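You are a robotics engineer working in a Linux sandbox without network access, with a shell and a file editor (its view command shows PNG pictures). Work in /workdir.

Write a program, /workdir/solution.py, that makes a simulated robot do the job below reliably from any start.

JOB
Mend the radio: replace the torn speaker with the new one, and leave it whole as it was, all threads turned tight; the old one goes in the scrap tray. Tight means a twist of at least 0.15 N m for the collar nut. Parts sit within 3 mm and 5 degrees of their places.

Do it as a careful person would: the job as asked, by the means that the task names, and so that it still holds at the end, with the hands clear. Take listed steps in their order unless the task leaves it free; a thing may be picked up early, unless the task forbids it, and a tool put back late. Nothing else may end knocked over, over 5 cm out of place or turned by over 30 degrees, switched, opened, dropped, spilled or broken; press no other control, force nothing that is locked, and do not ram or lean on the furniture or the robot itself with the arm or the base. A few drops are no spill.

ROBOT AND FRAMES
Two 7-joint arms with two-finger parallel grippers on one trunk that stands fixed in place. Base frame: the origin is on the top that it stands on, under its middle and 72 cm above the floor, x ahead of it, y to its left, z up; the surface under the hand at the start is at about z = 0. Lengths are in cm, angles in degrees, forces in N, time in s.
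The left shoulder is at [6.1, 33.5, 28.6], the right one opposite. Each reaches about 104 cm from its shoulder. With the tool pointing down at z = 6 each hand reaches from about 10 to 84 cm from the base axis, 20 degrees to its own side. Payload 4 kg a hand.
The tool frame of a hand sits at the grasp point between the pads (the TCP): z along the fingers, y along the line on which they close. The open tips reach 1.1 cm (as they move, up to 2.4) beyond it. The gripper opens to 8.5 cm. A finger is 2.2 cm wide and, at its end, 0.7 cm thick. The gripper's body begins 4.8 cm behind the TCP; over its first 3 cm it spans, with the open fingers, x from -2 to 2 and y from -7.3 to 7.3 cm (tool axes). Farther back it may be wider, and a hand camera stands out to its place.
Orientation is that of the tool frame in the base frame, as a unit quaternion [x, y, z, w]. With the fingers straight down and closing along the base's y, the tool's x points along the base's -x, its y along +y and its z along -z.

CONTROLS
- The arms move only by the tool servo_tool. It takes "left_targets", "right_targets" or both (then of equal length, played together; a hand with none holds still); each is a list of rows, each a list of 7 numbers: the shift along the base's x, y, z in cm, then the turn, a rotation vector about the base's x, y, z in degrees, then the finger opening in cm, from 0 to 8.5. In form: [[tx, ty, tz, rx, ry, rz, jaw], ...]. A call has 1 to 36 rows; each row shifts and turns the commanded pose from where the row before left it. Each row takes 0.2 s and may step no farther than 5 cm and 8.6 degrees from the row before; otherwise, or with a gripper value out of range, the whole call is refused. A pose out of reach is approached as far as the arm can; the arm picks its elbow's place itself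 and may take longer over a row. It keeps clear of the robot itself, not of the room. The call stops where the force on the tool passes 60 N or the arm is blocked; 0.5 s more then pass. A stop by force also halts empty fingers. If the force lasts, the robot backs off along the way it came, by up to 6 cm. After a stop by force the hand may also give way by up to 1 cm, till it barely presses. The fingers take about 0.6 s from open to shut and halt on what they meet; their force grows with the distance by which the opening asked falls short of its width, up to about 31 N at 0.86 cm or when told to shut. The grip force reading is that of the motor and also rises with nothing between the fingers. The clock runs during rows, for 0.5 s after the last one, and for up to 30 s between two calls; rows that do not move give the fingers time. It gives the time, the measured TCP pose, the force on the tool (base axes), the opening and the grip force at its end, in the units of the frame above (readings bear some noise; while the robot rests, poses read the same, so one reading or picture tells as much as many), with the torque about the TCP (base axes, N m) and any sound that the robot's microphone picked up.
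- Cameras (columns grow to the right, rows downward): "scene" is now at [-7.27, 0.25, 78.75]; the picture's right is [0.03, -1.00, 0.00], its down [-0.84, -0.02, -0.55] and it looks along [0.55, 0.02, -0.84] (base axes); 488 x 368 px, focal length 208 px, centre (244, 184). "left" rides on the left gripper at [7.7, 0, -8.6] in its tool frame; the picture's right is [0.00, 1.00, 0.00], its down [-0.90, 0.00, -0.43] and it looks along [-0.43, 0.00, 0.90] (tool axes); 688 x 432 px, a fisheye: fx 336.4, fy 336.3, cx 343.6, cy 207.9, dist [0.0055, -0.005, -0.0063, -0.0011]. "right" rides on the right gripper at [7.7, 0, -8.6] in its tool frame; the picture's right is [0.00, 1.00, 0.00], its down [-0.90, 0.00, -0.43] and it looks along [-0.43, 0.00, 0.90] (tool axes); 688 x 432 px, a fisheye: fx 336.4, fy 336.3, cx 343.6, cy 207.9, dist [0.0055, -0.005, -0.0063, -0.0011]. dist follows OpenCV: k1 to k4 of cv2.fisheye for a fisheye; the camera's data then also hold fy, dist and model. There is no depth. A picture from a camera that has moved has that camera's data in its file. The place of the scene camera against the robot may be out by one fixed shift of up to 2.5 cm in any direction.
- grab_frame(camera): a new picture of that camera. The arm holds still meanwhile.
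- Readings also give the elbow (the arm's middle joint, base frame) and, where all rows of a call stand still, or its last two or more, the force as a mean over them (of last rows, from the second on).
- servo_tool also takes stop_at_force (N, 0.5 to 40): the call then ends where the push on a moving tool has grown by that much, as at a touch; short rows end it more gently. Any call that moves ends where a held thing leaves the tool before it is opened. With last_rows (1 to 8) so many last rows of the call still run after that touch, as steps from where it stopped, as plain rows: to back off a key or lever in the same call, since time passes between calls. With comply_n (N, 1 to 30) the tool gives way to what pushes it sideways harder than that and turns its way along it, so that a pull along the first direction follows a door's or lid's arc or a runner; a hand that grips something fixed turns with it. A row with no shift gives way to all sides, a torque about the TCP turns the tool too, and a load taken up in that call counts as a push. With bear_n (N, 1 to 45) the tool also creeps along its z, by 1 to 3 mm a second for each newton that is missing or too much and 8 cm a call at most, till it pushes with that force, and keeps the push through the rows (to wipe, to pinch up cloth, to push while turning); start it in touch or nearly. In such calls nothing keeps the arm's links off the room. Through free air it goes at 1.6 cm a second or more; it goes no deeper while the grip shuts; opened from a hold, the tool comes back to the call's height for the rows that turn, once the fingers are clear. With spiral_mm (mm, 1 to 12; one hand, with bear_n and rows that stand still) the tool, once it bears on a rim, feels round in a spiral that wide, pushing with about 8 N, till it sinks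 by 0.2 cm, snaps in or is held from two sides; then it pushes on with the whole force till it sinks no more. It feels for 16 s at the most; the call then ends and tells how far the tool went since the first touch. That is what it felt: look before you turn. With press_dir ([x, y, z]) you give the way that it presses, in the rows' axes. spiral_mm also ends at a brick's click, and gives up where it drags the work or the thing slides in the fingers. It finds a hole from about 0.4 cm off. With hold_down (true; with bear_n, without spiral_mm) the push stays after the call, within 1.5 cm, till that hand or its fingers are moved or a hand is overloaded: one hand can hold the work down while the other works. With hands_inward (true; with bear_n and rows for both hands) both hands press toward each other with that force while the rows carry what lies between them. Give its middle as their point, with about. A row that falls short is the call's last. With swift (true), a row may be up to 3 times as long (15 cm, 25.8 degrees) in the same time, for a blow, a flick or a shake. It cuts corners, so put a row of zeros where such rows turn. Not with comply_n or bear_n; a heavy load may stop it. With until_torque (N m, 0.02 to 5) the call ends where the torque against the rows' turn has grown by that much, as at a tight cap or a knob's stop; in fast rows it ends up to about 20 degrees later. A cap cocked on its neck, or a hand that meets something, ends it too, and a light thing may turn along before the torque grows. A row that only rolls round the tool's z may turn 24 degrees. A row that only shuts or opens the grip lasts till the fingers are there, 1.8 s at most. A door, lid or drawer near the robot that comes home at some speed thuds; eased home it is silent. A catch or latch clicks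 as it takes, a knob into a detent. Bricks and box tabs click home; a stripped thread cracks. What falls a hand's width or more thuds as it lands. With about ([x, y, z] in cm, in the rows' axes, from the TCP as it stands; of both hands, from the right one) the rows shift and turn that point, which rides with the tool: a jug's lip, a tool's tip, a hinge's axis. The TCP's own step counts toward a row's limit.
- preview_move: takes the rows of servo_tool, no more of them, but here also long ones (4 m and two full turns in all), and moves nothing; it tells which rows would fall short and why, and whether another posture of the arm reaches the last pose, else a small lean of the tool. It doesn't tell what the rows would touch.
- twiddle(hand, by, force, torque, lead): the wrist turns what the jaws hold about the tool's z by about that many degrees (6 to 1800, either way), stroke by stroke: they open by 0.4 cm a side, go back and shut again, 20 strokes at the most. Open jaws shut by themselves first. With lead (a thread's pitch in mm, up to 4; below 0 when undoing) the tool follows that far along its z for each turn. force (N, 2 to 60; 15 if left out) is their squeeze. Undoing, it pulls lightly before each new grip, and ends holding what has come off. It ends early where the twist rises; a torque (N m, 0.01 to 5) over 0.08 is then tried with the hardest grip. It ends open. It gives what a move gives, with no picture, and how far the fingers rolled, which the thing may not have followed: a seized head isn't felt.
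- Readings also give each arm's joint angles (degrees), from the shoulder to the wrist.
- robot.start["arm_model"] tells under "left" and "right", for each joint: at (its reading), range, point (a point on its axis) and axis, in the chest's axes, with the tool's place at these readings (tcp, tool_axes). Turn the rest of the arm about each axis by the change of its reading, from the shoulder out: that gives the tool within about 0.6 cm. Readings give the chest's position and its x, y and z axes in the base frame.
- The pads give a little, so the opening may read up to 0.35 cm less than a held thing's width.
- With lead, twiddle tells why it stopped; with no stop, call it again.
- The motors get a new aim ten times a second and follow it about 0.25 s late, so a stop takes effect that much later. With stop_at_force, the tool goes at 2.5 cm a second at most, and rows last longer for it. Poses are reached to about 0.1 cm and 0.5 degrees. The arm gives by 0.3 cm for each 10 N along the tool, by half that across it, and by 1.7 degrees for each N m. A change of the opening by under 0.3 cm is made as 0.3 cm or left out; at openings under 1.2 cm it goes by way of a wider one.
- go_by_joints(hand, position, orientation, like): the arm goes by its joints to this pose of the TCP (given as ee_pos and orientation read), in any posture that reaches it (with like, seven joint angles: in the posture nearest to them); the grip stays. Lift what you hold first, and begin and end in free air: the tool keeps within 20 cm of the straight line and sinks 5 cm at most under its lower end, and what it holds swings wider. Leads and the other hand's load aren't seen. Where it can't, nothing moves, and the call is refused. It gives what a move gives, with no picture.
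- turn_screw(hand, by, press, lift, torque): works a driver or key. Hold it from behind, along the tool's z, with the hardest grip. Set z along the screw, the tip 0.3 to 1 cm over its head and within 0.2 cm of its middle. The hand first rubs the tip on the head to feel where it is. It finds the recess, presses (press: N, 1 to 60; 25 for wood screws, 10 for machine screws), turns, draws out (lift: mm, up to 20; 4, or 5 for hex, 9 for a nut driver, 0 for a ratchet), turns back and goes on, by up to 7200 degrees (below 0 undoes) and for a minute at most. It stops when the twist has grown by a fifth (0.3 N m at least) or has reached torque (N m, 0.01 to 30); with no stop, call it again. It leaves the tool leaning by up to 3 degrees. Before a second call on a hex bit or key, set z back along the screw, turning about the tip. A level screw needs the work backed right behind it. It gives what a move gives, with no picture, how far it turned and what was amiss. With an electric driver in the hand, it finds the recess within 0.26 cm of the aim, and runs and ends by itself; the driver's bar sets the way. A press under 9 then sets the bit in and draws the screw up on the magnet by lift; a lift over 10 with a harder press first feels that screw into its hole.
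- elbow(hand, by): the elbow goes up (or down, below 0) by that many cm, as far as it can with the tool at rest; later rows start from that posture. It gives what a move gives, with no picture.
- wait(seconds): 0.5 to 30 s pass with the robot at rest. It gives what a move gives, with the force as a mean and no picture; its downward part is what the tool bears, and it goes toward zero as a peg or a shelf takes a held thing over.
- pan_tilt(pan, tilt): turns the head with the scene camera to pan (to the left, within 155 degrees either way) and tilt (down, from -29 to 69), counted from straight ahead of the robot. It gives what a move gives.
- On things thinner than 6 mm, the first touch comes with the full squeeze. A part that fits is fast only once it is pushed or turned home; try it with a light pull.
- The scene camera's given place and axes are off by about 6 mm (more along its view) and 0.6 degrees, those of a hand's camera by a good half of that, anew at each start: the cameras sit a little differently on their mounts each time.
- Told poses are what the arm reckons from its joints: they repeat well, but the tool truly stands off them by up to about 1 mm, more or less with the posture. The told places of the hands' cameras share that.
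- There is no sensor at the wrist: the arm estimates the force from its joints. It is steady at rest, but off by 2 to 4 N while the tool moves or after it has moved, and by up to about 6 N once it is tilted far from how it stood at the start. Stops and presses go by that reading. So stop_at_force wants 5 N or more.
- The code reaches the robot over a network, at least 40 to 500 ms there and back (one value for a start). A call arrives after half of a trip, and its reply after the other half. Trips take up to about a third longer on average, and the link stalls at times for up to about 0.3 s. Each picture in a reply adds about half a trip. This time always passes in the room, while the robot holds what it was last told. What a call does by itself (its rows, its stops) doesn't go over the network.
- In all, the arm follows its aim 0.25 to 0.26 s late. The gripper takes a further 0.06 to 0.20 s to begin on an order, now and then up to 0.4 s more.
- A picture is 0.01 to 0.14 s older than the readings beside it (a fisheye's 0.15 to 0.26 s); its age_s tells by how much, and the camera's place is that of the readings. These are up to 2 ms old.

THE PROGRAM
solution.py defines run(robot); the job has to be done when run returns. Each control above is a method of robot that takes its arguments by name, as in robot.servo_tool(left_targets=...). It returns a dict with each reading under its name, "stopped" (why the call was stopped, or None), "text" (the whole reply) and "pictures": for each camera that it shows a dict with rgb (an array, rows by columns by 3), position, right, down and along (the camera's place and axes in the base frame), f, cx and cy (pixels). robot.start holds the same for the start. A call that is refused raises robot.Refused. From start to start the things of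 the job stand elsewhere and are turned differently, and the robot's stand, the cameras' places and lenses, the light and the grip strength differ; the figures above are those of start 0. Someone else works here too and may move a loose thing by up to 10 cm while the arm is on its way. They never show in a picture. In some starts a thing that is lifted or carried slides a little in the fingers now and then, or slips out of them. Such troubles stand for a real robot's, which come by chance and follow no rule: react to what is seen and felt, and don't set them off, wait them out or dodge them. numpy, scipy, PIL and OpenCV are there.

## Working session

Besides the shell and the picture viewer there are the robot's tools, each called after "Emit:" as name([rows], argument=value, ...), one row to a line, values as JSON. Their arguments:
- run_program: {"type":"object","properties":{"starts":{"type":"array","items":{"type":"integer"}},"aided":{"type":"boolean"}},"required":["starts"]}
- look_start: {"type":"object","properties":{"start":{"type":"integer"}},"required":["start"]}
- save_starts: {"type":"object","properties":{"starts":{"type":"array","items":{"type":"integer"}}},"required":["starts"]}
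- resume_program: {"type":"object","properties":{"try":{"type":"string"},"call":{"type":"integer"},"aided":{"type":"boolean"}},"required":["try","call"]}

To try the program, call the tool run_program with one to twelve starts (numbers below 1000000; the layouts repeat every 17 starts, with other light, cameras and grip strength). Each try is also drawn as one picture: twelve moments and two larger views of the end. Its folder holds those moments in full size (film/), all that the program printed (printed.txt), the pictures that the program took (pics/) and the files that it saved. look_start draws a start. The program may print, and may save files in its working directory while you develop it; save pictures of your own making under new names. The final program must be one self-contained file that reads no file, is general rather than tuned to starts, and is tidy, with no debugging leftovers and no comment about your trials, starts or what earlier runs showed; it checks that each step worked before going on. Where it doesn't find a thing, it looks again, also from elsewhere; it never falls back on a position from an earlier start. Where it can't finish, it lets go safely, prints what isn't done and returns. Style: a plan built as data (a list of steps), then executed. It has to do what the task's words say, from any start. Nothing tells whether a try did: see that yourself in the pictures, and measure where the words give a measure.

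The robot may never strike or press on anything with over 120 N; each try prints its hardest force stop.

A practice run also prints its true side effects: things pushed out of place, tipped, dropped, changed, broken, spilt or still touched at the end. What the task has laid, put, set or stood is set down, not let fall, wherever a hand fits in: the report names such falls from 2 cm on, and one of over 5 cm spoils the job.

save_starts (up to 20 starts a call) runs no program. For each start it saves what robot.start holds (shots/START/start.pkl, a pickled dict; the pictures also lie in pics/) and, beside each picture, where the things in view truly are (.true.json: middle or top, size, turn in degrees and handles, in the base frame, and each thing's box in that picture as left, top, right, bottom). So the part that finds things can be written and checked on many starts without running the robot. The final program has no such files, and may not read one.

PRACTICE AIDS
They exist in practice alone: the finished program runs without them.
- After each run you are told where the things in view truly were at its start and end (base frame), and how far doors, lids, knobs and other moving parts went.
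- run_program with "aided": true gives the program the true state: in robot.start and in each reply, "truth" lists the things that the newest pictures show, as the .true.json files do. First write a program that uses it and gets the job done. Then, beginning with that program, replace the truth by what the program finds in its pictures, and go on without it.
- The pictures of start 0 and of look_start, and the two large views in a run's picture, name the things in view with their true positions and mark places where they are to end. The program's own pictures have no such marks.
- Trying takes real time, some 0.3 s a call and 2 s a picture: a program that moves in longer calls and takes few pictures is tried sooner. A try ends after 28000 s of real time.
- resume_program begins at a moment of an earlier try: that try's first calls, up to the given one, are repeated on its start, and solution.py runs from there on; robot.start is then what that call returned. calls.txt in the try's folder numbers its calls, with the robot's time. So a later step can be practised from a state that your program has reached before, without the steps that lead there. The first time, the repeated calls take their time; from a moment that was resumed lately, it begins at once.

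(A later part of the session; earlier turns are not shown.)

```bash
cd /workdir && cat src/b_arm.py
```

```text
# ---------------------------------------------------------------- the arms

DOWN = Rotation.from_quat([0, 1, 0, 0])
OPEN, SHUT = 8.5, 0.0
HALF_FINGER = 1.1
NEAREST, FARTHEST, AHEAD = 27, 66, 56  # a hand looks from so far off its shoulder, and no farther ahead


def fingertip(gap):
    """How far the fingertips reach beyond the TCP at that opening."""
    return np.interp(gap, [2.5, 3.5, 5.0, 6.5, 8.5], [2.42, 2.32, 2.08, 1.76, 1.07])


class Mishap(Exception):
    """An attempt went wrong; another may do."""


class GiveUp(Exception):
    """The job can't be finished."""


class Arm:
    """One arm with its gripper and camera; `readings` is the newest reply, shared by both arms.

    `rest` is a place and yaw out of the other arm's way, and `posture` has about the joint angles for it.
    `bench` is the place and yaw at which the arm can tilt its hand far both ways close over the mat.
    """

    def __init__(self, robot, readings, side, shoulder, yaw_range, rest, posture, bench, lookouts):
        self.robot, self.readings, self.side = robot, readings, side
        self.shoulder, self.yaw_range = np.array(shoulder), yaw_range
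        self.rest, self.posture, self.bench, self.lookouts = rest, posture, bench, lookouts
        self.mount = np.zeros(6)
        self.jaw = self.ajar = OPEN
        self.load, self.load_gap, self.hang = None, 0.0, 0.0
        self.heard = ""

    def read(self, name):
        return np.array(self.readings[f"{self.side}_{name}"], float)

    @property
    def position(self):
        return self.read("ee_pos")

    @property
    def gap(self):
        return float(self.read("finger_gap"))

    @property
    def angles(self):
        """Yaw, pitch and roll of the tool from pointing straight down; the wrist's joint tells which turn it is on."""
        yaw, pitch, roll = (Rotation.from_quat(self.read("orientation")) * DOWN.inv()).as_euler("ZYX", degrees=True)
        about = -np.sign(self.shoulder[Y]) * self.read("joint angles")[6] - 145
        return np.array([about + wrap(yaw - about), pitch, roll])

    def hold(self, part, hang):
        """Note that the fingers hold a part whose lowest point is that far below the TCP."""
        self.load, self.load_gap, self.hang = part, self.gap, hang
        part.seated = False

    def call(self, control, **arguments):
        """Run a control and tell why it stopped, if it did; a load that is gone is marked as fallen here."""
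        try:
            reply = getattr(self.robot, control)(**arguments)
        except self.robot.Refused as refusal:
            raise Mishap(f"{control} was refused: {refusal}") from None
        self.readings.update(reply)
        self.heard += str(reply.get("heard") or "")
        if self.load and (self.gap < min(self.load_gap - 0.6, 1.3) or "left the tool" in str(reply["stopped"])):
            part, self.load = self.load, None
            part.fallen, part.pose = True, np.r_[self.position, self.angles]
            raise Mishap(f"the {part.name} slipped out")
        return reply["stopped"]

    def play(self, steps, **options):
        """Play steps of [shift, turn] with the jaws as last set; tells why they were stopped, if they were."""
        rows = [[*map(float, step), float(self.jaw)] for step in steps]
        for first in range(0, len(rows), 36):
            stopped = self.call("servo_tool", **{f"{self.side}_targets": rows[first:first + 36]}, **options)
            if stopped:
                return stopped
        return None

    def path(self, points, angles, step):
        """Steps through the points, turning evenly to the angles on the way."""
        points = np.vstack([self.position, *points])
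        start = self.angles
        change = np.zeros(3) if angles is None else np.r_[angles, 0, 0][:3] - start
        lengths = np.linalg.norm(np.diff(points, axis=0), axis=1) + 1e-6
        counts = np.ceil(lengths * max(1 / step, abs(change).sum() / 8 / lengths.sum())).astype(int)
        shifts = np.repeat(np.diff(points, axis=0) / counts[:, None], counts, axis=0)
        turns = Rotation.from_euler("ZYX", np.linspace(start, start + change, len(shifts) + 1), degrees=True)
        return np.c_[shifts, (turns[1:] * turns[:-1].inv()).as_rotvec(degrees=True)]

    def go(self, *points, angles=None, jaw=None, step=4.0, still=0, exact=True):
        """Move through free air; unless `exact`, as near as the arm gets will do."""
        if jaw is not None:
            self.set_jaw(jaw)
        for way in (points, points[-1:]):
            stopped = self.play([*self.path(way, angles, step), *np.zeros((still, 6))])
            turned = angles is None or abs(wrap(np.r_[angles, 0, 0][:3] - self.angles)).max() < 5
            if (turned and np.linalg.norm(self.position - points[-1]) < 0.6) or not (exact or stopped):
                return
            if stopped:
                break
        raise Mishap(f"the {self.side} arm didn't get there ({stopped or 'out of reach'})")

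    def align(self, point, angles):
        """Move to a pose and take out what error remains."""
        for _ in range(3):
            self.go(point, angles=angles, step=2.0, still=1)
            if apart(self.position, point) < 0.05:
                break

    def feel(self, point, force=7, step=0.3):
        """Move slowly toward a point; tells whether something was met on the way, twice at the same place."""
        touch = np.inf
        while self.play(self.path([point], None, step), stop_at_force=force):
            distance = np.linalg.norm(self.position - point)
            if distance > touch - 0.3:
                return True
            touch = distance
        return touch < 0.3

    def rise(self, height, step=2.0):
        if self.position[Z] < height - 0.3:
            self.go([*self.position[:2], height], step=step, exact=False)

    def retire(self, height):
        """Rise to that height, then take the hand and the elbow out of the way."""
        *place, yaw = self.rest
        self.rise(height)
        self.go(place, angles=self.angles[:1], jaw=OPEN, exact=False)
        self.call("go_by_joints", hand=self.side, position=place, like=self.posture,
                  orientation=(turn(yaw) * DOWN).as_quat().tolist())

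    def set_jaw(self, jaw):
        self.jaw = min(jaw, OPEN)
        if jaw != SHUT:
            self.load, self.ajar = None, self.jaw

    def grip(self, jaw):
        self.set_jaw(jaw)
        self.play(np.zeros((1, 6)))

    def roll(self, by, rise=0.0, **options):
        """Turn the tool about its own axis."""
        count = int(np.ceil(abs(by) / 24)) or 1
        return self.play([[0, 0, rise / count, 0, 0, by / count]] * count, **options)

    def within_reach(self, place):
        place = np.array([min(place[X], AHEAD), place[Y]])
        distance = apart(place, self.shoulder)
        return self.shoulder + (place - self.shoulder) * np.clip(distance, NEAREST, FARTHEST) / distance

    def look(self):
        return View(self.robot.grab_frame(camera=self.side)["pictures"][self.side], self.mount)
```

```bash
cd /workdir && sed -n 1,330p src/c_job.py
```

```text
# ---------------------------------------------------------------- the things and the room they take

RADIO_HEIGHT, RIM, SHAFT_TOP = 5.0, -0.4, 2.8
TRAY_HEIGHT, TRAY_FLOOR = 2.8, 0.4
THREAD_PITCH, THREAD_TURN, STROKE = 0.1, 2160, 240


def walls(x, y, top):
    """Blocks round a rectangle; a block is [x, y, half length, half width, radius, top] in a thing's frame."""
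    return [(x, 0, 0, y, 0.15, top), (-x, 0, 0, y, 0.15, top), (0, y, x, 0, 0.15, top), (0, -y, x, 0, 0.15, top)]


FRONT_BLOCKS = np.array([(0, 0, 5.3, 9, 0, 0), (0, -1.2, 4, 0.9, 0, 1.4)])
TRAY_BLOCKS = np.array([*walls(5.4, 5.7, 0), (0, 0, 5.4, 5.7, 0, TRAY_FLOOR - TRAY_HEIGHT)])
CASE_BLOCKS = np.array([*walls(5.15, 8.85, RIM), (0, 0, 5, 9, 0, -4.6), (0, 4, 0, 0, 1.7, -3.3),
                        (0, -4.5, 5, 4.3, 0, -2.9), *[(x, -5.6, 0, 0, 0.45, SHAFT_TOP) for x in (-2.6, 2.6)],
                        *[(x, -5.6, 0, 0, 0.9, -0.8) for x in (-2.6, 2.6)]])


def relief(places, things, floor, margin=0.0):
    """The greatest height within `margin` of each place, of a floor with things, each a pose and its blocks."""
    heights = np.full(places.shape[:-1], float(floor))
    for pose, blocks in things:
        local = ((places - pose[:3]) @ turn(pose[YAW]).as_matrix())[..., None, :2]
        distance = np.linalg.norm(np.maximum(0, abs(local - blocks[:, :2]) - blocks[:, 2:4]), axis=-1)
        heights = np.maximum(heights, np.where(distance <= blocks[:, 4] + margin, pose[Z] + blocks[:, 5], floor).max(-1))
    return heights


class Part:
    """A part of the radio. `grip` is the TCP's place in its frame, `width` the opening there; `seat` and `parking`
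    are in the frame of the radio's front. `fixing` is "push" or "thread" for what sits on a shaft."""

    def __init__(self, name, looks, body, width, grip, seat, parking, fixing=None, side="right", seated=True):
        self.name, self.looks, self.body, self.width, self.fixing, self.side = name, looks, body, width, fixing, side
        self.grip, self.seat, self.parking = np.array(grip, float), np.array(seat, float), np.array([*parking, 0.0])
        self.height = body.height if body else 0.8
        self.blocks = np.array([(0, 0, 0, 0, body.radius, 0)]) if body else FRONT_BLOCKS
        self.seated, self.fallen, self.pose = seated, False, None

    def ground(self, places, yaw, things, floor, margin):
        """The greatest height under the part and within `margin` of it, at each of the places."""
        _, _, length, width, radius, _ = self.blocks[0]
        footprint = turn(yaw).apply(grid(np.zeros(3), 1, 0.25) * [length, width, 0])
        return relief(places[:, None] + np.unique(footprint, axis=0), things, floor, radius + margin).max(1)


def radio_parts():
    parts = [Part("front", [FRONT], None, 1.8, (0, -1.2, 2.6), (0, 0, 0), (-13.5, 6)),
             Part("ring", [RING], RING_BODY, 5.8, (0, 0, 1.1), (0, 4, -0.6), (7.5, -16.5)),
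             Part("torn speaker", [TORN_SPEAKER], SPEAKER_BODY, 5.0, (0, 0, 1.0), (0, 4, -1.1), (-11, -26)),
             Part("new speaker", [NEW_SPEAKER], SPEAKER_BODY, 5.0, (0, 0, 1.0), (0, 4, -1.1), (0, 17),
                  side="left", seated=False)]
    for which, x, knob, nut in (("near", -2.6, (-11.5, -7), (-11.5, -14)), ("far", 2.6, (0, -15.5), (-6, -18))):
        parts += [Part(f"{which} knob", [KNOB], KNOB_BODY, 2.25, (0, 0, 0.85), (x, -5.6, 3.3), knob, "push"),
                  Part(f"{which} nut", [NUT_TOP, NUT_SIDE], NUT_BODY, 2.55, (0, 0, 1.45), (x, -5.6, 1.2), nut, "thread")]
    return {part.name: part for part in parts}


def grips_from_above(points, yaws, things, floor):
    """Ways to pinch a cloud of points with the fingers down, as (merit, TCP, yaw, width, opening)."""
    middle, bottom, top = points.mean(0), points[:, Z].min(), points[:, Z].max()
    finger = [(0.0, 0.35, 0.5, (-0.75, 0, 0.75)), (3.7, 1.2, 1.3, (-0.3, 0.3)), (6.0, 2.0, 2.0, (0,))]
    for yaw in yaws:
        rotation = turn(yaw)
        local = rotation.inv().apply(points - middle * [1, 1, 0])
        for along in np.arange(-1.6, 1.7, 0.4):
            for tip in np.arange(max(bottom + 0.2, top - 4.5), top - 0.3, 0.25):
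                held = local[(abs(local[:, X] - along) < HALF_FINGER) & (local[:, Z] > tip)]
                if len(held) < 6 or np.ptp(held[:, Y]) < 0.8:
                    continue
                one, other = (held[side * held[:, Y] > (side * held[:, Y]).max() - 0.1].mean(0) for side in (-1, 1))
                width, contact = np.ptp(held[:, Y]), (one + other) / 2
                merit = (min(one[Z] - tip, other[Z] - tip, 0.8) - 2.5 * np.linalg.norm((one - other)[[X, Z]]) / width
                         - 0.4 * abs(contact[X] - along) - 0.2 * apart(contact, (0, 0)) - 0.05 * (top - tip))
                centre = middle * [1, 1, 0] + rotation.apply([along, contact[Y], tip])
                for room, cost in ((1.4, 0.0), (0.7, 0.2)):
                    sweep = np.outer([-1, 1], [width / 2, (width + room) / 2]).ravel()
                    if all(relief(centre + rotation.apply([(x, y + out * np.sign(y), 0) for x in xs for y in sweep]),
                                  things, floor, margin).max() < tip + height - 0.15
                           for height, out, margin, xs in finger):
                        yield merit - cost, centre + fingertip(width) * UP, yaw, width, width + room
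                        break


# ---------------------------------------------------------------- the job

STANDPOINTS = [(5, 0), (6, -14), (-2, -9), (-2, 9), (6, 14)]


class Job:
    def __init__(self, robot):
        readings = dict(robot.start)
        self.left = Arm(robot, readings, "left", shoulder=(6.1, 33.5), yaw_range=(-190, -10), rest=(38, 50, 26, -30),
                        posture=[-15, 10, 12, 100, 0, 70, -125], bench=(42, 44, -100),
                        lookouts=[(43, 32), (48, 18), (33, 36), (33, 18), (43, 48)])
        self.right = Arm(robot, readings, "right", shoulder=(6.1, -33.5), yaw_range=(-165, 75), rest=(38, -14, 25, 0),
                         posture=[10, 15, -20, 100, 5, 70, 145], bench=(31, -9, -70),
                         lookouts=[(43, 14), (43, -6), (33, 14), (33, -6), (40, 24)])
        self.parts = radio_parts()
        self.front = self.parts["front"]
        self.radio = self.tray = None
        self.holding, self.bumps, self.tried_yaws = False, [], []

    @property
    def mat(self):
        return self.radio[Z] - RADIO_HEIGHT

    @property
    def travel(self):
        """A height of the TCP at which empty fingers pass over everything."""
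        return 20.0 if self.radio is None else self.radio[Z] + 7.5

    def seat_of(self, part):
        return np.r_[point_of(self.radio, part.seat), self.radio[3:]]

    def pose_of(self, part):
        return self.seat_of(part) if part.seated else part.pose

    def hand_yaw(self, part, pose):
        """The yaw for the hand at a part; at round parts it is one that suits the flats of knobs and nuts."""
        return self.radio[YAW] - 15 if part.body else pose[YAW]

    def things(self, without=None):
        """The pose and the blocks of everything whose place is known."""
        things = [(self.radio, CASE_BLOCKS), (self.tray, TRAY_BLOCKS), *self.bumps]
        things += [(self.pose_of(part), part.blocks) for part in self.parts.values() if part is not without]
        return [thing for thing in things if thing[0] is not None]

    def use(self, side):
        """The arm of that side, with the other one out of its way unless it steadies the radio."""
        arm, other = (self.left, self.right) if side == "left" else (self.right, self.left)
        if not self.holding and np.linalg.norm(other.position - other.rest[:3]) > 3:
            other.retire(self.travel + 2)
        return arm

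    # ------------------------------------------------------------ looking

    def look_at(self, arm, point, height, yaw=0.0, ahead=3.5):
        yaw = np.clip(yaw, *arm.yaw_range)
        place = arm.within_reach(np.asarray(point)[:2] + turn(yaw).apply([ahead, 0, 0])[:2])
        arm.rise(self.travel)
        arm.go([*place, height], angles=[yaw], jaw=OPEN, still=1, exact=False)
        return arm.look()

    def search(self, arm, what, sighting, first=()):
        """Look from one lookout after another until `sighting` gives a pose."""
        for spot in [*first, *arm.lookouts]:
            pose = sighting(self.look_at(arm, spot, 26, ahead=0), np.array(spot[:2], float))
            if pose is not None:
                return pose
        raise Mishap(f"the {what} is nowhere to be seen")

    def find_radio(self, arm):
        """Measure the radio's pose from close by, following it if it has been moved; gives the last view."""
        look, drop = (FRONT, np.zeros(6)) if self.front.seated else (CASE, np.r_[RIM * UP, 0, 0, 0])

        def sighting(view, centre, radius=20):
            return best(detect(view, look, np.r_[centre[:2], (self.radio + drop)[2:]], radius, range(-40, 41, 10)), 0.45)

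        for _ in range(4):
            view = self.look_at(arm, point_of(self.radio, [0, -3 if self.holding else 0, 0]), self.radio[Z] + 10,
                                self.radio[YAW])
            pose = best([fit(view, look, self.radio + drop, [X, Y, YAW])], 0.55)
            if pose is None:
                pose = sighting(view, self.radio, 12)
            if pose is None:
                pose = self.search(arm, "radio", sighting)
            moved, self.radio = apart(pose, self.radio), pose - drop
            if moved < 1.5:
                return view
        raise Mishap("the radio doesn't stay put")

    def find_tray(self):
        def sighting(view, spot):
            fits = detect(view, TRAY, np.r_[spot, self.mat + TRAY_HEIGHT, 0, 0, 0], 22, range(0, 180, 10), keep=6)
            return best([found for found in fits if apart(found[0], self.radio) > 11], 0.4)

        self.tray = self.search(self.use("right"), "scrap tray", sighting, [] if self.tray is None else [self.tray])

    def lies_in_tray(self, arm, part):
        pose = self.examine(arm, part, self.tray[:3] + UP * (TRAY_FLOOR - TRAY_HEIGHT + part.height / 2))
        if pose is None or apart(point_of(pose, -UP * part.height / 2), self.tray) > 5:
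            return False
        part.pose = pose
        return True

    def sight(self, view, part, centre, radius):
        """The part's pose in a picture, if it stands upright on the mat there."""
        guess = np.r_[centre[:2], self.mat + part.height, (self.radio if part.body else part.pose)[YAW], 0, 0]
        fits = [found for look in part.looks
                for found in detect(view, look, guess, radius, range(-40, 41, 10) if look.angular else (0,))]
        things = self.things(without=part)
        return best([(pose, share) for pose, share in fits if relief(pose[:3], things, self.mat, 0.5) == self.mat], 0.6)

    def find(self, arm, part):
        """Measure from close by where a part stands on the mat, following it if it has been moved."""
        for _ in range(4):
            pose = self.sight(self.look_at(arm, part.pose, self.travel), part, part.pose, 12)
            if pose is None:
                pose = self.sight(self.look_at(arm, part.pose, 26, ahead=0), part, part.pose, 14)
            if pose is None:
                break
            moved, part.pose = apart(pose, part.pose), pose
            if moved < 2.5:
                return
        part.fallen = True
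        raise Mishap(f"the {part.name} doesn't stand where it was")

    # ------------------------------------------------------------ getting ready

    def measure_radio(self):
        """Find the radio, feel its height, and calibrate both hand cameras on its grille."""
        arm = self.use("right")
        self.radio = self.search(arm, "radio", lambda view, spot: best(
            detect(view, FRONT, np.r_[spot, RADIO_HEIGHT, 0, 0, 0], 22, range(0, 360, 10), [X, Y, Z, YAW]), 0.5))
        self.radio[YAW] = wrap(self.radio[YAW])
        spot = point_of(self.radio, [0, 4.5, fingertip(SHUT)])
        arm.go([*spot[:2], self.travel], spot + 1.6 * UP, jaw=SHUT)
        felt = arm.feel(spot - 1.6 * UP, step=0.2)
        self.radio[Z] = arm.position[Z] - fingertip(SHUT)
        arm.rise(self.travel)
        if not felt:
            raise Mishap("the radio's front wasn't felt")
        self.calibrate(arm, [((3, -7), 11, 25), ((0, 5), 11, -60), ((-3, -3), 9.5, -150)])
        self.calibrate(self.use("left"), [((3, 7), 11, -15), ((0, -3), 11, -95), ((-3, 3), 9.5, -180)])

    def calibrate(self, arm, stations):
        views = [self.look_at(arm, point_of(self.radio, [*spot, 0]), self.radio[Z] + height, self.radio[YAW] + yaw, 0)
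                 for spot, height, yaw in stations]
        result = calibrate(views, self.radio)
        if result is None:
            raise Mishap("the pictures of the radio disagree")
        arm.mount, self.radio = result

    def look_for(self, part):
        part.pose = self.search(self.use(part.side), part.name, lambda view, spot: self.sight(view, part, spot, 22))

    # ------------------------------------------------------------ steadying the radio

    def steady_radio(self, wanted):
        """Press on the grille with the left fingertips, leaning away from the right hand, or stop doing so."""
        if self.holding and not wanted:
            self.holding = False
            self.left.retire(self.travel + 2)
        if wanted and not self.holding:
            arm = self.use("left")
            self.find_radio(arm)
            angles = [self.radio[YAW] - 90, -40]
            tip = point_of(self.radio, [0, 4, 0]) + fingertip(SHUT) * turn(*angles).apply(UP)
            arm.go([*tip[:2], self.travel], tip + 1.4 * UP, angles=angles, jaw=SHUT)
            arm.play(np.zeros((3, 6)), bear_n=28, press_dir=[0, 0, -1], hold_down=True)
            if arm.read("ft_force")[Z] < 15 or abs(arm.position[Z] - tip[Z] - 0.7) > 0.5:
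                arm.retire(self.travel + 2)
                raise Mishap("the left hand doesn't bear on the radio")
            self.holding = True

    # ------------------------------------------------------------ grasping, carrying, setting down

    def grasp(self, arm, part, point, angles, width, opening=None, tolerance=0.3):
        """Bring the open fingers down round a part, with care, and shut them on it."""
        hover = point + 2.4 * turn(*angles).apply(UP)
        arm.rise(self.travel)
        arm.go([*hover[:2], max(self.travel, hover[Z] + 1)], angles=angles, jaw=opening or width + 1.2)
        blocked = arm.feel(hover + 0.5 * UP, force=12, step=0.5)
        if not blocked:
            arm.align(hover, angles)
            blocked = arm.feel(point, force=9, step=0.5) and np.linalg.norm(arm.position - point) > 0.35
        if blocked:
            part.fallen = not part.seated
            raise Mishap(f"the fingers ran into something at the {part.name}")
        arm.go(point, angles=angles)
        arm.grip(SHUT)
        if abs(arm.gap - width) > tolerance or arm.gap < 0.5:
            raise Mishap(f"the fingers missed the {part.name}")

    def carry(self, arm, spot, yaw):
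        """Carry the load to above a spot, just high enough to clear what is in its way."""
        part = arm.load
        way = np.linspace(arm.position, [*spot[:2], arm.position[Z]], 2 + int(apart(arm.position, spot) / 1.5))
        ground = part.ground(way - turn(yaw).apply(part.grip), yaw, self.things(without=part), self.mat + 1.5, 2.5)
        way[:, Z] = ground + 0.9 + arm.hang
        arm.rise(way[0, Z], step=1.0)
        arm.go(*way[1:], angles=[yaw], step=3.0, still=1)

    def set_down(self, arm, spot, floor, yaw):
        """Carry the load to a spot, lower it until it stands, and let go."""
        part = arm.load
        point = np.r_[spot[:2] + turn(yaw).apply(part.grip)[:2], floor + arm.hang]
        self.carry(arm, point, yaw)
        arm.feel(point - 1.6 * UP)
        if arm.position[Z] > point[Z] + 1.0 and not part.fallen:
            self.bumps.append((np.r_[spot[:2], arm.position[Z] - arm.hang, 0], np.array([(0, 0, 0, 0, 1.5, 0)])))
            raise Mishap(f"the spot for the {part.name} is taken")
        part.pose = np.r_[spot[:2], floor + part.height, yaw, 0, 0]
        arm.grip(max(arm.gap + 1.0, arm.ajar))
        arm.rise(self.travel)

    def free_spot(self, part, wish):
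        """The spot on the mat nearest to the wish that has room for the part and the fingers."""
        spots = grid([*wish[:2], self.mat], 9, 1.0)
        taken = part.ground(spots, self.radio[YAW], self.things(without=part), self.mat, 1.8) > self.mat
        return spots[np.argmin(apart(spots, wish) + 100 * taken)]

    def park(self, arm):
        part = arm.load
        spot = self.free_spot(part, point_of(self.radio, part.parking))
        self.set_down(arm, spot, self.mat, self.hand_yaw(part, self.radio))

    def take(self, arm, part):
        """Get a part into the fingers, from its seat or from the mat."""
        if part.seated:
            self.find_radio(arm)
        else:
            self.find(arm, part)
        pose = self.pose_of(part)
        if part.seated and part.fixing == "thread":
            self.unscrew(arm, part)
        else:
            self.grasp(arm, part, point_of(pose, part.grip), [self.hand_yaw(part, pose)], part.width)
        from_seat = part.seated
        arm.hold(part, part.height + part.grip[Z])
        if from_seat:
            arm.go(arm.position + 1.2 * UP, step=0.3)

    # ------------------------------------------------------------ taking the radio apart

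    def take_off(self, part):
```

```bash
cd /workdir && sed -n 331,800p src/c_job.py
```

```text
        if part.seated:
            self.steady_radio(part.fixing is not None)
        arm = self.use(part.side)
        self.take(arm, part)
        self.park(arm)
        self.find(arm, part)

    def scrap(self, part):
        self.steady_radio(False)
        arm = self.use(part.side)
        self.find_tray()
        if not part.fallen:
            self.take(arm, part)
            yaw = self.hand_yaw(part, self.tray)
        elif self.lies_in_tray(arm, part):
            part.fallen = False
            return
        else:
            self.locate(arm, part)
            yaw = self.pick_up(arm, part)
        self.set_down(arm, self.tray, self.mat + TRAY_FLOOR, yaw)
        part.fallen = not self.lies_in_tray(arm, part)
        if part.fallen:
            raise Mishap(f"the {part.name} isn't in the tray")

    def is_fast(self, arm):
        """Whether what the fingers hold stays down under a light pull."""
        start = arm.position
        arm.play([[0, 0, 0.2, 0, 0, 0]] * 2)
        fast = arm.position[Z] - start[Z] < 0.24
        arm.play([[0, 0, -0.4, 0, 0, 0]])
        return fast

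    def regrip(self, arm, part, point, yaw):
        """Let go of a nut that is on its shaft, turn the hand to a new yaw and grip again."""
        arm.set_jaw(part.width + 1.0)
        part.seated = True
        count = int(np.ceil(abs(yaw - arm.angles[0]) / 24)) or 1
        arm.play([np.zeros(6), *[[0, 0, 0, 0, 0, (yaw - arm.angles[0]) / count]] * count])
        arm.go(point, angles=[yaw])
        arm.grip(SHUT)
        if abs(arm.gap - part.width) > 0.3:
            raise Mishap(f"the fingers missed the {part.name}")

    def unscrew(self, arm, part):
        point, yaw = point_of(self.seat_of(part), part.grip), self.radio[YAW] - 165
        self.grasp(arm, part, point, [yaw], part.width)
        for turned in range(STROKE, THREAD_TURN + 5 * STROKE, STROKE):
            arm.roll(STROKE, rise=THREAD_PITCH * STROKE / 360)
            if turned > THREAD_TURN and not self.is_fast(arm):
                return
            self.regrip(arm, part, point + UP * THREAD_PITCH * min(turned, THREAD_TURN) / 360, yaw)
        raise Mishap(f"the {part.name} doesn't come off")

    # ------------------------------------------------------------ putting it together

    def put_on(self, part):
        self.steady_radio(part.fixing is not None)
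        arm = self.use(part.side)
        self.find_radio(arm)
        self.take(arm, part)
        seat = self.seat_of(part)
        point, yaw = point_of(seat, part.grip), self.hand_yaw(part, seat)
        self.carry(arm, point, yaw)
        if part.fixing == "thread":
            self.screw_on(arm, part, point, yaw)
        else:
            shift, twist = self.offset_in_hand(arm, part)
            (self.push_on if part.fixing else self.lower_in)(arm, part, point - shift, yaw - twist)
        part.seated = True
        arm.grip(max(arm.gap, part.width + 1.2))
        if not part.fixing:
            self.check_seated(arm, part)

    def offset_in_hand(self, arm, part):
        """How far the part is shifted and turned from where the fingers should hold it."""
        look = part.looks[0]
        expected = np.r_[arm.position - turn(*arm.angles).apply(part.grip), arm.angles]
        pose, share = fit(arm.look(), look, expected, [X, Y] + [YAW] * look.angular, slack=3)
        if share < 0.1 or apart(pose, expected) > 0.3:
            raise Mishap(f"the {part.name} has slid in the fingers")
        return point_of(pose, part.grip) - arm.position, (pose - expected)[YAW]

    def lower_in(self, arm, part, point, yaw):
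        """Lower a part that lies loose in its seat."""
        arm.align(point + UP * (1.4 if part.body else 3.6), [yaw])
        arm.feel(point - 0.7 * UP, step=0.25)
        if arm.position[Z] > point[Z] + 0.22:
            arm.play(np.zeros((2, 6)), bear_n=8, spiral_mm=3)
        if not -0.4 < arm.position[Z] - point[Z] < 0.22:
            raise Mishap(f"the {part.name} doesn't come to rest in its seat")

    def push_on(self, arm, part, point, yaw):
        """Push a knob on its shaft until it snaps home."""
        arm.align(point + 1.8 * UP, [yaw])
        arm.heard = ""
        arm.feel(point - 0.3 * UP, force=10)
        for _ in range(3):
            on_rim = {"spiral_mm": 2} if arm.position[Z] > point[Z] + 0.7 else {}
            if "snap" not in arm.heard:
                arm.play(np.zeros((6, 6)), bear_n=20, **on_rim)
        if "snap" not in arm.heard:
            raise Mishap(f"the {part.name} doesn't go home")

    def screw_on(self, arm, part, point, yaw):
        """Set a nut on its thread, run it down and tighten it."""
        start = point + UP * THREAD_PITCH * THREAD_TURN / 360
        arm.align(start + 2.6 * UP, [yaw])
        arm.feel(start - 0.3 * UP)
        if arm.position[Z] > start[Z] + 1.2:
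            arm.play(np.zeros((2, 6)), bear_n=8, spiral_mm=4)
            arm.feel(start - 0.3 * UP)
        if arm.position[Z] > start[Z] + 1.2:
            raise Mishap(f"the {part.name} doesn't go over its shaft")
        yaw = self.radio[YAW] + 75
        for _ in range(4):
            self.regrip(arm, part, start, yaw)
            arm.roll(-STROKE, bear_n=6)
            if self.is_fast(arm):
                break
        else:
            arm.hold(part, part.height + part.grip[Z])
            raise Mishap(f"the {part.name} doesn't catch its thread")
        for turned in range(STROKE, THREAD_TURN, STROKE):
            self.regrip(arm, part, start - UP * THREAD_PITCH * turned / 360, yaw)
            stroke = min(STROKE, THREAD_TURN - 60 - turned)
            arm.roll(-stroke, rise=-THREAD_PITCH * stroke / 360)
        self.regrip(arm, part, point, yaw)
        self.tighten(arm, part)

    def tighten(self, arm, part):
        """Turn a nut until its twist has twice risen to a torque well above the 0.15 N m that count as tight."""
        stops = 0
        for torque in (0.27, 0.27, 0.24, 0.2, 0.2):
            stopped = arm.call("twiddle", hand=arm.side, by=240, force=20, torque=torque, lead=10 * THREAD_PITCH)
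            stops += "rose to the torque" in str(stopped)
            if stops == 2:
                return
        if not stops:
            raise Mishap(f"the {part.name} doesn't get tight")

    def check_seated(self, arm, part):
        """See that a loose part has stayed in its seat."""
        view, seat = self.find_radio(arm), self.seat_of(part)
        pose, share = fit(view, part.looks[0], seat, [X, Y])
        if share < 0.25 or apart(pose, seat) > 0.45:
            part.seated, part.fallen, part.pose = False, True, seat
            raise Mishap(f"the {part.name} isn't in its seat")

    def clear_hands(self):
        self.steady_radio(False)
        for arm in (self.left, self.right):
            arm.retire(self.travel + 2)

    # ------------------------------------------------------------ after a mishap

    def free_hands(self):
        """Put down what a hand still holds, and open a hand that is shut for nothing."""
        for arm in (self.right, self.left):
            if arm.load:
                self.park(arm)
            elif arm.jaw == SHUT and not (arm is self.left and self.holding):
                arm.grip(arm.ajar)

    def recover(self, part):
        """Find a fallen part, however it lies, and stand it upright on the mat."""
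        self.steady_radio(False)
        arm = self.use(part.side)
        (self.stand_up if part.body else self.fetch_front)(arm, part)
        part.fallen, self.tried_yaws = False, []

    def fetch_front(self, arm, front):
        """Take the front by its dial, with the hand tilted as the front lies, and park it."""
        plate = self.radio[Z]
        rests = [(self.mat + front.height, 0, 0), (plate, 0, 0)]
        rests += [(z, side * pitch, side * roll) for side in (-1, 1) for z, pitch, roll in (
            (plate + 1.2, 0, 13), (plate + 1.2, 22, 0), (plate - 1.8, 0, 18), (plate - 1.8, 30, 0), (plate - 1, 55, 0))]

        def sighting(view, spot):
            return best([found for z, pitch, roll in rests for found in detect(
                view, FRONT, np.r_[spot, z, self.radio[YAW], pitch, roll], 14, range(-60, 61, 10), range(6), 2)], 0.45)

        pose = self.search(arm, front.name, sighting, [front.pose])
        front.pose = best([fit(self.look_at(arm, pose, plate + 13, pose[YAW]), FRONT, pose, range(6), rough=True)], 0.4)
        if front.pose is None:
            front.pose = pose
        yaw, pitch, roll = front.pose[3:]
        self.grasp(arm, front, point_of(front.pose, front.grip), [yaw, np.clip(pitch, -32, 62), roll], front.width)
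        level = front.height + front.grip[Z]
        arm.hold(front, level)
        arm.go([*arm.position[:2], plate + SHAFT_TOP + 2 + level], step=0.5)
        arm.go(arm.position + UP, angles=[yaw])
        self.park(arm)

    def stand_up(self, arm, part):
        """Get a round part upright on a free spot of the mat; it is tipped on the arm's bench if need be."""
        for _ in range(7):
            self.locate(arm, part)
            toward, lean = part.pose[[YAW, PITCH]]
            on_mat = abs(point_of(part.pose, part.body.points)[:, Z].min() - self.mat) < 0.01
            askew = abs(wrap(toward - arm.bench[2], 180)) if 5 < lean < 175 else 0
            if on_mat and lean < 5 and apart(self.free_spot(part, part.pose), part.pose) < 0.1:
                return
            if on_mat and lean > 5 and apart(part.pose, arm.bench) < 6 and askew < 14:
                self.tip(arm, part)
            else:
                yaw = self.pick_up(arm, part)
                self.set_down(arm, self.free_spot(part, arm.bench), self.mat, yaw)
        raise Mishap(f"the {part.name} doesn't stand up")

    def is_vacant(self, part, places):
        """Whether the places are clear of the other part that looks like this one."""
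        twins = [(self.pose_of(other), other.blocks) for other in self.parts.values()
                 if other is not part and other.body is part.body]
        return relief(places, twins, -np.inf, 0.3) == -np.inf

    def likely_places(self, arm, part):
        """Places where a fallen part may lie, from one lookout after another."""
        for spot in [part.pose, *arm.lookouts]:
            view, places = self.look_at(arm, spot, 26, ahead=0), grid([*spot[:2], 0], 22, 0.4)
            standing = self.sight(view, part, spot, 22)
            if standing is not None and self.is_vacant(part, standing[:3]):
                yield standing[:3] - UP * part.height / 2
            places[:, Z] = relief(places, self.things(without=part), self.mat) + part.height / 2
            yield from patches(view, part.body, places[self.is_vacant(part, places)], part.pose)

    def locate(self, arm, part):
        """Measure how a fallen part lies; each likely place is checked from close by."""
        checked = []
        for place in self.likely_places(arm, part):
            if all(apart(place, other) > 1.2 for other in checked):
                checked.append(place)
                pose = self.examine(arm, part, place)
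                if pose is not None:
                    part.pose = pose
                    return
        raise Mishap(f"the {part.name} is nowhere to be seen")

    def examine(self, arm, part, place):
        """The pose in which the part lies at about that place, or None if it isn't there."""
        views = [self.look_at(arm, place[:2] + offset, self.travel, ahead=0) for offset in STANDPOINTS]
        views = [view for view in views if view.shows(place)]
        if len(views) < 2:
            return None
        middle, axis, share = fit_body(views, part.body, place)
        if share < 0.55 or not self.is_vacant(part, middle):
            return None
        floor = relief(middle, self.things(without=part), self.mat)
        if abs(axis[Z]) > 0.92 and abs(middle[Z] - part.height / 2 - floor) < 0.45:
            axis = np.sign(axis[Z]) * UP
        pose = pose_along(middle, axis, part.height)
        clearance = point_of(pose, part.body.points)[:, Z].min() - floor
        if abs(clearance) < 0.45:
            pose[Z] -= clearance
        return pose

    def pick_up(self, arm, part):
        """Lift a fallen part as it lies; gives the hand's yaw at which it would lie right for tipping on the bench."""
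        points, toward, bench_yaw = point_of(part.pose, part.body.points), part.pose[YAW], arm.bench[2]
        yaws = bench_yaw + wrap(toward - bench_yaw + np.arange(0, 180, 15), 180)
        grips = grips_from_above(points, yaws, self.things(without=part), min(self.mat, points[:, Z].min()))
        grip = max(grips, default=None, key=lambda grip: grip[0] - 0.3 * sum(
            abs(wrap(grip[2] - tried, 180)) < 20 for tried in self.tried_yaws))
        if grip is None:
            raise GiveUp(f"the {part.name} lies where the fingers don't fit")
        _, point, yaw, width, opening = grip
        self.tried_yaws.append(yaw)
        self.grasp(arm, part, point, [yaw], width, opening, tolerance=0.4 * part.body.radius + 0.1)
        arm.hold(part, point[Z] - points[:, Z].min())
        arm.go(arm.position + 1.2 * UP, step=0.3)
        return bench_yaw + wrap(yaw - toward, 180)

    def tip(self, arm, part):
        """Turn a part on the bench toward upright, by a good quarter turn at most, about the line of the grip."""
        toward, lean = part.pose[[YAW, PITCH]]
        yaw = arm.bench[2] + (wrap(toward - arm.bench[2], 180) if lean < 175 else 0)
        by = -lean if lean < 175 and abs(wrap(toward - yaw)) < 90 else min(lean, 94)
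        first = abs(by) / 6 - by / 2
        start, end = turn(yaw, first), turn(yaw, first + by)
        points, new_up = point_of(part.pose, part.body.points), (start * end.inv()).apply(UP)
        tip = point_of(part.pose, part.body.waist) - 0.8 * start.apply(UP)
        for up, pitch, gap in ((UP, first, 0.12), (new_up, first + by, 0.05)):
            tip += up * max(0, (points @ up).min() + HALF_FINGER * abs(np.sin(np.radians(pitch))) + gap - tip @ up)
        point = tip + fingertip(part.width) * start.apply(UP)
        self.grasp(arm, part, point, [yaw, first], part.width, tolerance=0.4)
        arm.hold(part, point @ new_up - (points @ new_up).min())
        place = np.r_[point[:2] + (end.apply(UP) - start.apply(UP))[:2] * np.linalg.norm(point - tip), self.mat + arm.hang]
        arm.rise(point[Z] + 3, step=1.0)
        arm.go(place + 3 * UP, angles=[yaw, first + by])
        arm.go(place + UP, angles=[yaw, first + by], step=1.0)
        arm.feel(place - 0.6 * UP, step=0.2)
        arm.grip(arm.ajar)

    # ------------------------------------------------------------ working through the plan

    def perform(self, action, *names):
        """Do one step of the plan; after a mishap, put things right and try again."""
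        for _ in range(ATTEMPTS):
            try:
                self.free_hands()
                for part in self.parts.values():
                    if part.fallen and action != "scrap":
                        self.recover(part)
                return getattr(self, action)(*(self.parts[name] for name in names))
            except Mishap as mishap:
                print(f"{describe(action, *names)}: {mishap}")
        raise GiveUp("too many mishaps in one step")

    def put_down_here(self):
        for arm in (self.right, self.left):
            if arm.load:
                arm.feel([*arm.position[:2], self.mat + arm.hang - 1.5])
                arm.grip(OPEN)

    def let_go(self):
        """Leave things as safe as can be, whatever goes wrong on the way."""
        for action in (self.free_hands, self.put_down_here, self.clear_hands):
            try:
                action()
            except Mishap as mishap:
                print(f"letting go: {mishap}")


ATTEMPTS = 8
PLAN = [
    ("clear_hands",),
    ("measure_radio",),
    ("look_for", "new speaker"),
    ("find_tray",),
    ("take_off", "near knob"),
    ("take_off", "far knob"),
    ("take_off", "near nut"),
    ("take_off", "far nut"),
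    ("take_off", "front"),
    ("take_off", "ring"),
    ("scrap", "torn speaker"),
    ("put_on", "new speaker"),
    ("put_on", "ring"),
    ("put_on", "front"),
    ("put_on", "near nut"),
    ("put_on", "far nut"),
    ("put_on", "near knob"),
    ("put_on", "far knob"),
    ("clear_hands",),
]


def describe(action, *names):
    return " ".join([action.replace("_", " "), *names])


def run(robot):
    job = Job(robot)
    for number, step in enumerate(PLAN):
        try:
            job.perform(*step)
        except GiveUp as reason:
            job.let_go()
            print(f"Stopped: {reason}. Not done: {'; '.join(describe(*step) for step in PLAN[number:])}.")
            return
    print("The radio is mended.")
```

```bash
cd /workdir && cat src/z_dev.py build.sh dev/lg.py dev/ds.py dev/t4.py; ls runs | tail -12; python3 dev/lg.py 27 39 1 30
```

```text
# ==== DEV LOGGING ====
import traceback as _tb
_LOG=open('log.txt','w'); _S={'n':0,'t':0,'truth':{}}
np.set_printoptions(precision=2,suppress=True,linewidth=250)
def _log(*a): _LOG.write(' '.join(str(x) for x in a)+'\n'); _LOG.flush()
_print=print
def print(*a): _log('PRINT',*a); _print(f"[{_S['n']}@{_S['t']:.0f}]",*a)
_WATCH=('knob','nut','front','case','speaker','ring','tray')
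class _Proxy:
    def __init__(s,r): s._r=r; s.start=r.start; s.Refused=r.Refused
    def __getattr__(s,name):
        f=getattr(s._r,name)
        def g(**k):
            _S['n']+=1
            try: r=f(**k)
            except Exception as e: _log('  #',_S['n'],name,'REFUSED',e); raise
            if 't' in r: _S['t']=r['t']
            if name=='grab_frame':
                _log('  #',_S['n'],'PIC',k['camera'])
                for t in r.get('truth',[]):
                    if 'centre' in t and any(w in t['name'] for w in _WATCH):
                        key=(t['name'],tuple(t['centre']),t.get('yaw'),t.get('tilt'))
                        if key not in _S['truth']: _S['truth'][key]=1; _log('        TRUE',*key)
                return r
            h='left' if 'left_targets' in k or k.get('hand')=='left' else 'right'
            rows=k.get(h+'_targets',[]); e=(Rotation.from_quat(r[h+'_orientation'])*DOWN.inv()).as_euler('ZYX',degrees=True)
            _log('  #',_S['n'],f"{r['t']:.0f}",h[0],name[:5],len(rows),np.round(np.sum(rows,0)[[0,1,2,5]],2) if rows else '',{a:b for a,b in k.items() if 'targets' not in a and a not in('orientation','like')} or '','->',r[h+'_ee_pos'],np.round(e,1),'F',r[h+'_ft_force'],'Tz',r[h+'_ft_torque'][2],'gap',r[h+'_finger_gap'],r[h+'_gripper_force'],'J7',r[h+'_joint angles'][6],(r[h+'_joint angles'],r[h+'_elbow']) if name=='go_by_joints' else '',('HEARD '+str(r['heard'])) if r.get('heard') else '',('STOP '+r['stopped'][:110]) if r['stopped'] else '')
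            return r
        return g
def _wrap(owner,name,show=False):
    f=owner[name] if isinstance(owner,dict) else getattr(owner,name)
    def g(*a,**k):
        tag=[getattr(x,'name',x if isinstance(x,str) else '') for x in a]+[n for x in a for n,v in globals().items() if isinstance(x,Look) and v is x]
        if not show: _log('>',name,*[t for t in tag if t])
        _S['d']=_S.get('d',0)+show
        try: r=f(*a,**k)
        finally: _S['d']-=show
        if show and _S['d']==0: _log('      =',name,*[t for t in tag if t],(sorted(r,key=lambda x:-x[1])[:2] if name=='detect' else r))
        return r
    if isinstance(owner,dict): owner[name]=g
    else: setattr(owner,name,g)
for _n in ('fit','detect','calibrate','fit_body','patches'): _wrap(globals(),_n,True)
for _n,_f in list(vars(Job).items()):
    if callable(_f) and not _n.startswith('_') and _n in _TRACE: _wrap(Job,_n)
import json as _json
def _dump(job):
    L=lambda v: None if v is None else np.round(v,3).tolist()
    return _json.dumps(dict(radio=L(job.radio),tray=L(job.tray),holding=job.holding,mounts=[L(job.left.mount),L(job.right.mount)],jaws=[job.left.jaw,job.right.jaw],ajar=[job.left.ajar,job.right.ajar],parts={n:(L(p.pose),p.seated,p.fallen) for n,p in job.parts.items()}))
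def _restore(job,d):
    A=lambda v: None if v is None else np.array(v,float)
    job.radio,job.tray,job.holding=A(d['radio']),A(d['tray']),d['holding']
    job.left.mount,job.right.mount=map(A,d['mounts']); job.left.jaw,job.right.jaw=d['jaws']; job.left.ajar,job.right.ajar=d['ajar']
    for n,(v,s,f) in d['parts'].items(): p=job.parts[n]; p.pose,p.seated,p.fallen=A(v),s,f
_ST=open('states.txt','w')
def _step(name):
    f=getattr(Job,name)
    def g(job,*a):
        _ST.write(f"{_S['n']}|{name}|{'|'.join(x.name for x in a if isinstance(x,Part))}|{_dump(job)}\n"); _ST.flush()
        return f(job,*a)
    setattr(Job,name,g)
for _n in {p[0] for p in PLAN}|{'recover','locate','pick_up','tip'}: _step(_n)
_run=run
def run(robot):
    try: _run(_Proxy(robot))
    except Exception: _log(_tb.format_exc()); _print(_tb.format_exc()[-600:])
#!/bin/bash
cd /workdir
cat src/a_vision.py src/b_arm.py src/c_job.py > final.py
if [ "$1" = final ]; then cp final.py solution.py; else
(cat final.py; echo "_TRACE='examine measure_radio steady_radio take_off scrap put_on grasp set_down unscrew lower_in push_on screw_on tighten find find_radio find_tray search recover pick_up lies_in_tray tip locate fetch_front check_seated offset_in_hand park'.split()"; cat src/z_dev.py $2) > solution.py; fi
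python3 -m py_compile solution.py && wc -l final.py
#!/usr/bin/env python3
"""lg.py run start from to : compact view of log between call numbers"""
import sys,re,glob
run,start,a,b=sys.argv[1],sys.argv[2],int(sys.argv[3]),int(sys.argv[4])
f=glob.glob(f'/workdir/runs/{int(run):03d}_start{start}*/log.txt')[0]
n=0
for l in open(f):
    m=re.match(r'\s+# (\d+)',l)
    if m: n=int(m.group(1))
    if a<=n<=b:
        l=l.rstrip()
        l=re.sub(r'np\.float64\(([-\d.]{1,4})\d*\)',r'\1',l); l=l.replace('array','').replace('servo ','').replace('stop_at_force','sf').replace("'","")
        l=re.sub(r' J7 [-\d.]+','',l) if len(sys.argv)<6 else l
        l=re.sub(r'\s+',' ',l).replace('[ ','[').replace(' ]',']').replace(', ',' ').replace(' ,','').replace('. ',' ').replace('.]',']').replace('stopped in row','row')
        print(l[:210])
import sys,glob,json,re; sys.path.insert(0,'/workdir'); sys.path.insert(0,'/workdir/src')
import numpy as np, cv2
from vis0 import load
def pics(run):
    calls=[int(m.group(1)) for l in open(run+'/log.txt') if (m:=re.match(r'\s+# (\d+) PIC',l))]
    files=sorted([f for f in glob.glob(run+'/pics/*.png') if not f.split('/')[-1].startswith('000')],key=lambda f:int(f.split('/')[-1].split('_')[0]))
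    assert len(calls)==len(files),(run,len(calls),len(files))
    return dict(zip(calls,files))
NAME={'knob':'radio knob','nut':'collar nut','ring':'speaker ring','front':'radio front'}
def drops():
    out=[]
    for run in sorted(glob.glob('/workdir/runs/020_start*')):
        P=pics(run); prev=[]
        for l in open(run+'/drops.txt'):
            d=json.loads(l); d['run']=run.split('start')[1]; d['files']=[P[c] for c in d['calls']]
            n=NAME.get(d['name'].split()[-1],d['name'])
            known=[np.array(p[:2]) for k,p in d['state']['parts'].items() if p is not None and k!=d['name'] and k.split()[-1]==d['name'].split()[-1]]
            known+=[np.array(e['true']['centre'][:2]) for e in prev if e['name'].split()[-1]==d['name'].split()[-1] and e['true']]
            C=[t for t in d['truth'] if t['name']==n and all(np.linalg.norm(t['centre'][:2]-k)>0.7 for k in known)]
            d['true']=C[0] if C else None; d['known']=known; out.append(d); prev.append(d)
    return out
if __name__=='__main__':
    from a_vision import *
    D=drops(); T=[]
    for i,d in enumerate(D):
        t=d['true']; print(i,d['run'],d['name'],d['tilt'],t and (t['centre'],t['tilt']),end=' | ')
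        if not t: continue
        v=View(load(d['files'][1]),np.array(d['state']['mounts'][d['side']=='right'])); c=v.project(np.array(t['centre']))
        h=max(t['size'])*0.9*336/np.linalg.norm(v.eye-t['centre']); k=140/(2*h)
        im=cv2.warpAffine(np.ascontiguousarray(v.picture['rgb'][:,:,::-1]),np.array([[-k,0,70+k*c[0]],[0,-k,70+k*c[1]]]),(140,140),flags=cv2.INTER_CUBIC)
        cv2.putText(im,f"{i} t{t['tilt']}",(2,12),0,0.45,(0,255,255),1); T.append(im)
    while len(T)%10: T.append(T[0]*0)
    cv2.imwrite('m1.png',np.vstack([np.hstack(T[i:i+10]) for i in range(0,len(T),10)]))
import sys; sys.path.insert(0,'/workdir/dev')
from ds import *
from a_vision import *
def state(run,call):
    L=[l.split('|') for l in open(run+'/states.txt')]
    return json.loads([l for l in L if int(l[0])<=call][-1][-1])
if __name__=='__main__':
    T=[]
    for run,c in (('runs/023_start21',87),('runs/023_start22',118),('runs/023_start20',55)):
        v=View(load(pics(run)[c]),np.array(state(run,c)['mounts'][1]))
        im=v.picture['rgb'][::-1,::-1,::-1]; m=v.mask(KNOB_BODY)[::-1,::-1]
        T.append(np.hstack([im,np.dstack([m*255]*3)]))
    cv2.imwrite('m1.png',np.vstack(T))
026_start26
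026_start27
026_start28
026_start29
027_start30
027_start31
027_start37
027_start39
027_start41
027_start42
027_start44
027_start46
 # 1 2 l 5 [-13.58 13.75 -2.14 0] -> [38.06 50.05 25.99] [0 0 0] F [0.3 -1.8 0.8] Tz -0.04 gap 8.51 0.1
 # 2 7 l go_by 0 {hand: left position: [38 50 26]} -> [38.04 49.98 25.97] [-29.7 0.1 0.1] F [-0.2 -0.6 -0.4] Tz 0.05 gap 8.51 0.0 ([-19.1 10.3 10.4 104.3 -1.8 65.5 -120.2] [13.01 36.0 70.01])
 # 3 9 r 4 [0.42 -11.79 -7.58 0] -> [38.01 -14.01 25.04] [-0.1 0 0.1] F [-1.3 0.3 1.6] Tz 0.05 gap 8.51 0.1
 # 4 11 r go_by 0 {hand: right position: [38 -14 25]} -> [38.02 -14.01 24.99] [-0.1 0 0] F [-1.0 -0.8 -0.6] Tz -0.1 gap 8.51 0.1 ([12.2 13.8 -22.6 103.0 5.8 64.3 143.1] [15.71 -31.51 69.51])
> measure_radio
> search radio
 # 5 14 r 9 [4.98 28.01 1.01 0.11] -> [42.9 13.96 26.01] [-0.1 0 0] F [-1.6 -0.7 -0.4] Tz 0.02 gap 8.51 0.1
 # 6 PIC right
 TRUE new speaker (53.0 17.0 2.7) -57.0 0
 TRUE radio front (42.0 17.0 6.5) -90.0 0
 TRUE collar nut (39.4 11.4 6.8) -90.0 0
 TRUE radio knob (39.4 11.4 8.6) -90.0 0
 TRUE collar nut (44.6 11.4 6.8) -90.0 0
 TRUE radio knob (44.6 11.4 8.6) -90.0 0
 TRUE radio case (42.4 17.0 5.1) -90.0 0
 TRUE scrap tray (46.5 -13.0 2.6) -90.0 0
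 = detect FRONT [(([41.3  17.2  6.16 -0.45 0  0]) 0.88) (([41.53 25.84 6.03 179.63 0  0]) 0.3)]
 # 7 17 r 5 [-1.57 7.74 -15.83 0] -> [41.39 21.8 10.22] [-0.1 0 0] F [-0.4 -0.5 0.5] Tz -0.16 gap 0.0 23.5
 # 8 20 r 17 [-0.06 -0.1 -3.24 0] {sf: 7} -> [41.42 21.69 8.59] [-0.1 0 0] F [-1.3 -2.2 0.3] Tz 0.05 gap 0.0 20.7 STOP row 13 (right hand): the force on the tool changed by as much as was asked; the commanded p
 # 9 22 r 9 [-0.09 0.01 -1.61 0] {sf: 7} -> [41.4 21.71 8.59] [-0.1 0 0] F [-1.4 -2.3 1.0] Tz 0.02 gap 0.0 21.3 STOP row 4 (right hand): the force on the tool changed by as much as was asked; the commanded pose
 # 10 24 r 3 [0 0 5.08 0] -> [41.36 21.67 13.65] [-0.1 0 0.1] F [-2.2 -1.0 -1.4] Tz -0.06 gap 0.0 23.6
 # 11 26 r 5 [2.88 -11.49 3.52 24.67] -> [44.25 10.21 17.16] [24.8 0.1 0.1] F [-0.7 -1.0 0.1] Tz -0.08 gap 8.51 0.0
 # 12 PIC right
 # 13 30 r 12 [-2.91 11.99 0.01 -85.27] -> [41.39 22.19 17.12] [-60.4 -0.1 -0.5] F [-1.5 -0.9 0.6] Tz 0.0 gap 8.51 0.1
 # 14 PIC right
 # 15 34 r 13 [-3.12 -7.96 -1.45 -90.04] -> [38.3 14.25 15.73] [-150.6 -0 0.1] F [-0.8 -0.2 -0.4] Tz 0.05 gap 8.51 0.1
 # 16 PIC right
 = calibrate None
PRINT measure radio: the pictures of the radio disagree
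> measure_radio
> search radio
 # 17 40 r 20 [4.7 -0.25 10.27 150.57] -> [43.03 14.06 26.0] [-0.1 -0.1 0.1] F [-0.4 -0.9 -1.7] Tz 0.0 gap 8.51 0.1
 # 18 PIC right
 = detect FRONT [(([41.3  17.22 6.16 -0.53 0  0]) 0.8) (([41.53 25.84 6.05 179.62 0  0]) 0.27)]
 # 19 43 r 5 [-1.69 7.66 -15.82 0] -> [41.37 21.72 10.11] [0.2 0.1 0.1] F [-2.0 -0.6 0.3] Tz 0.02 gap 0.0 23.5
 # 20 47 r 16 [-0.03 -0 -3.13 0] {sf: 7} -> [41.38 21.72 8.61] [0.1 0.1 0.1] F [-1.0 -1.8 1.5] Tz -0.01 gap 0.0 18.9 STOP row 11 (right hand): the force on the tool changed by as much as was asked; the commande
 # 21 48 r 9 [-0.04 -0 -1.63 0] {sf: 7} -> [41.38 21.72 8.61] [0.1 0.1 0.1] F [-1.0 -1.9 1.8] Tz -0.03 gap 0.0 18.9 STOP row 4 (right hand): the force on the tool changed by as much as was asked; the commanded 
 # 22 50 r 3 [0 0 5.08 0] -> [41.32 21.73 13.7] [0.1 0.1 0.2] F [-0.4 -1.2 -1.7] Tz -0.18 gap 0.0 23.1
 # 23 52 r 5 [2.91 -11.54 3.49 24.36] -> [44.26 10.15 17.12] [24.3 0 -0.2] F [0.0 -0.6 0.0] Tz -0.02 gap 8.51 0.0
 # 24 PIC right
 # 25 56 r 12 [-2.92 12.07 0.07 -84.88] -> [41.33 22.27 17.2] [-60.5 -0 0.2] F [-0.9 -0.7 -0.2] Tz 0.01 gap 8.51 0.1
 # 26 PIC right
 # 27 60 r 13 [-3.06 -8.03 -1.51 -90.02] -> [38.35 14.21 15.69] [-150.8 0.1 -0.2] F [-1.2 -1.0 -0.9] Tz -0.02 gap 8.51 0.0
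 # 28 PIC right
 = calibrate None
PRINT measure radio: the pictures of the radio disagree
> measure_radio
> search radio
 # 29 66 r 20 [4.65 -0.21 10.31 150.82] -> [42.87 14.03 25.94] [0.3 -0 0.3] F [-2.1 -0.4 -0.8] Tz -0.16 gap 8.51 0.1
 # 30 PIC right
 = detect FRONT [(([41.32 17.19 6.15 -0.49 0  0]) 0.84) (([41.55 25.83 6.03 179.54 0  0]) 0.24)]
```

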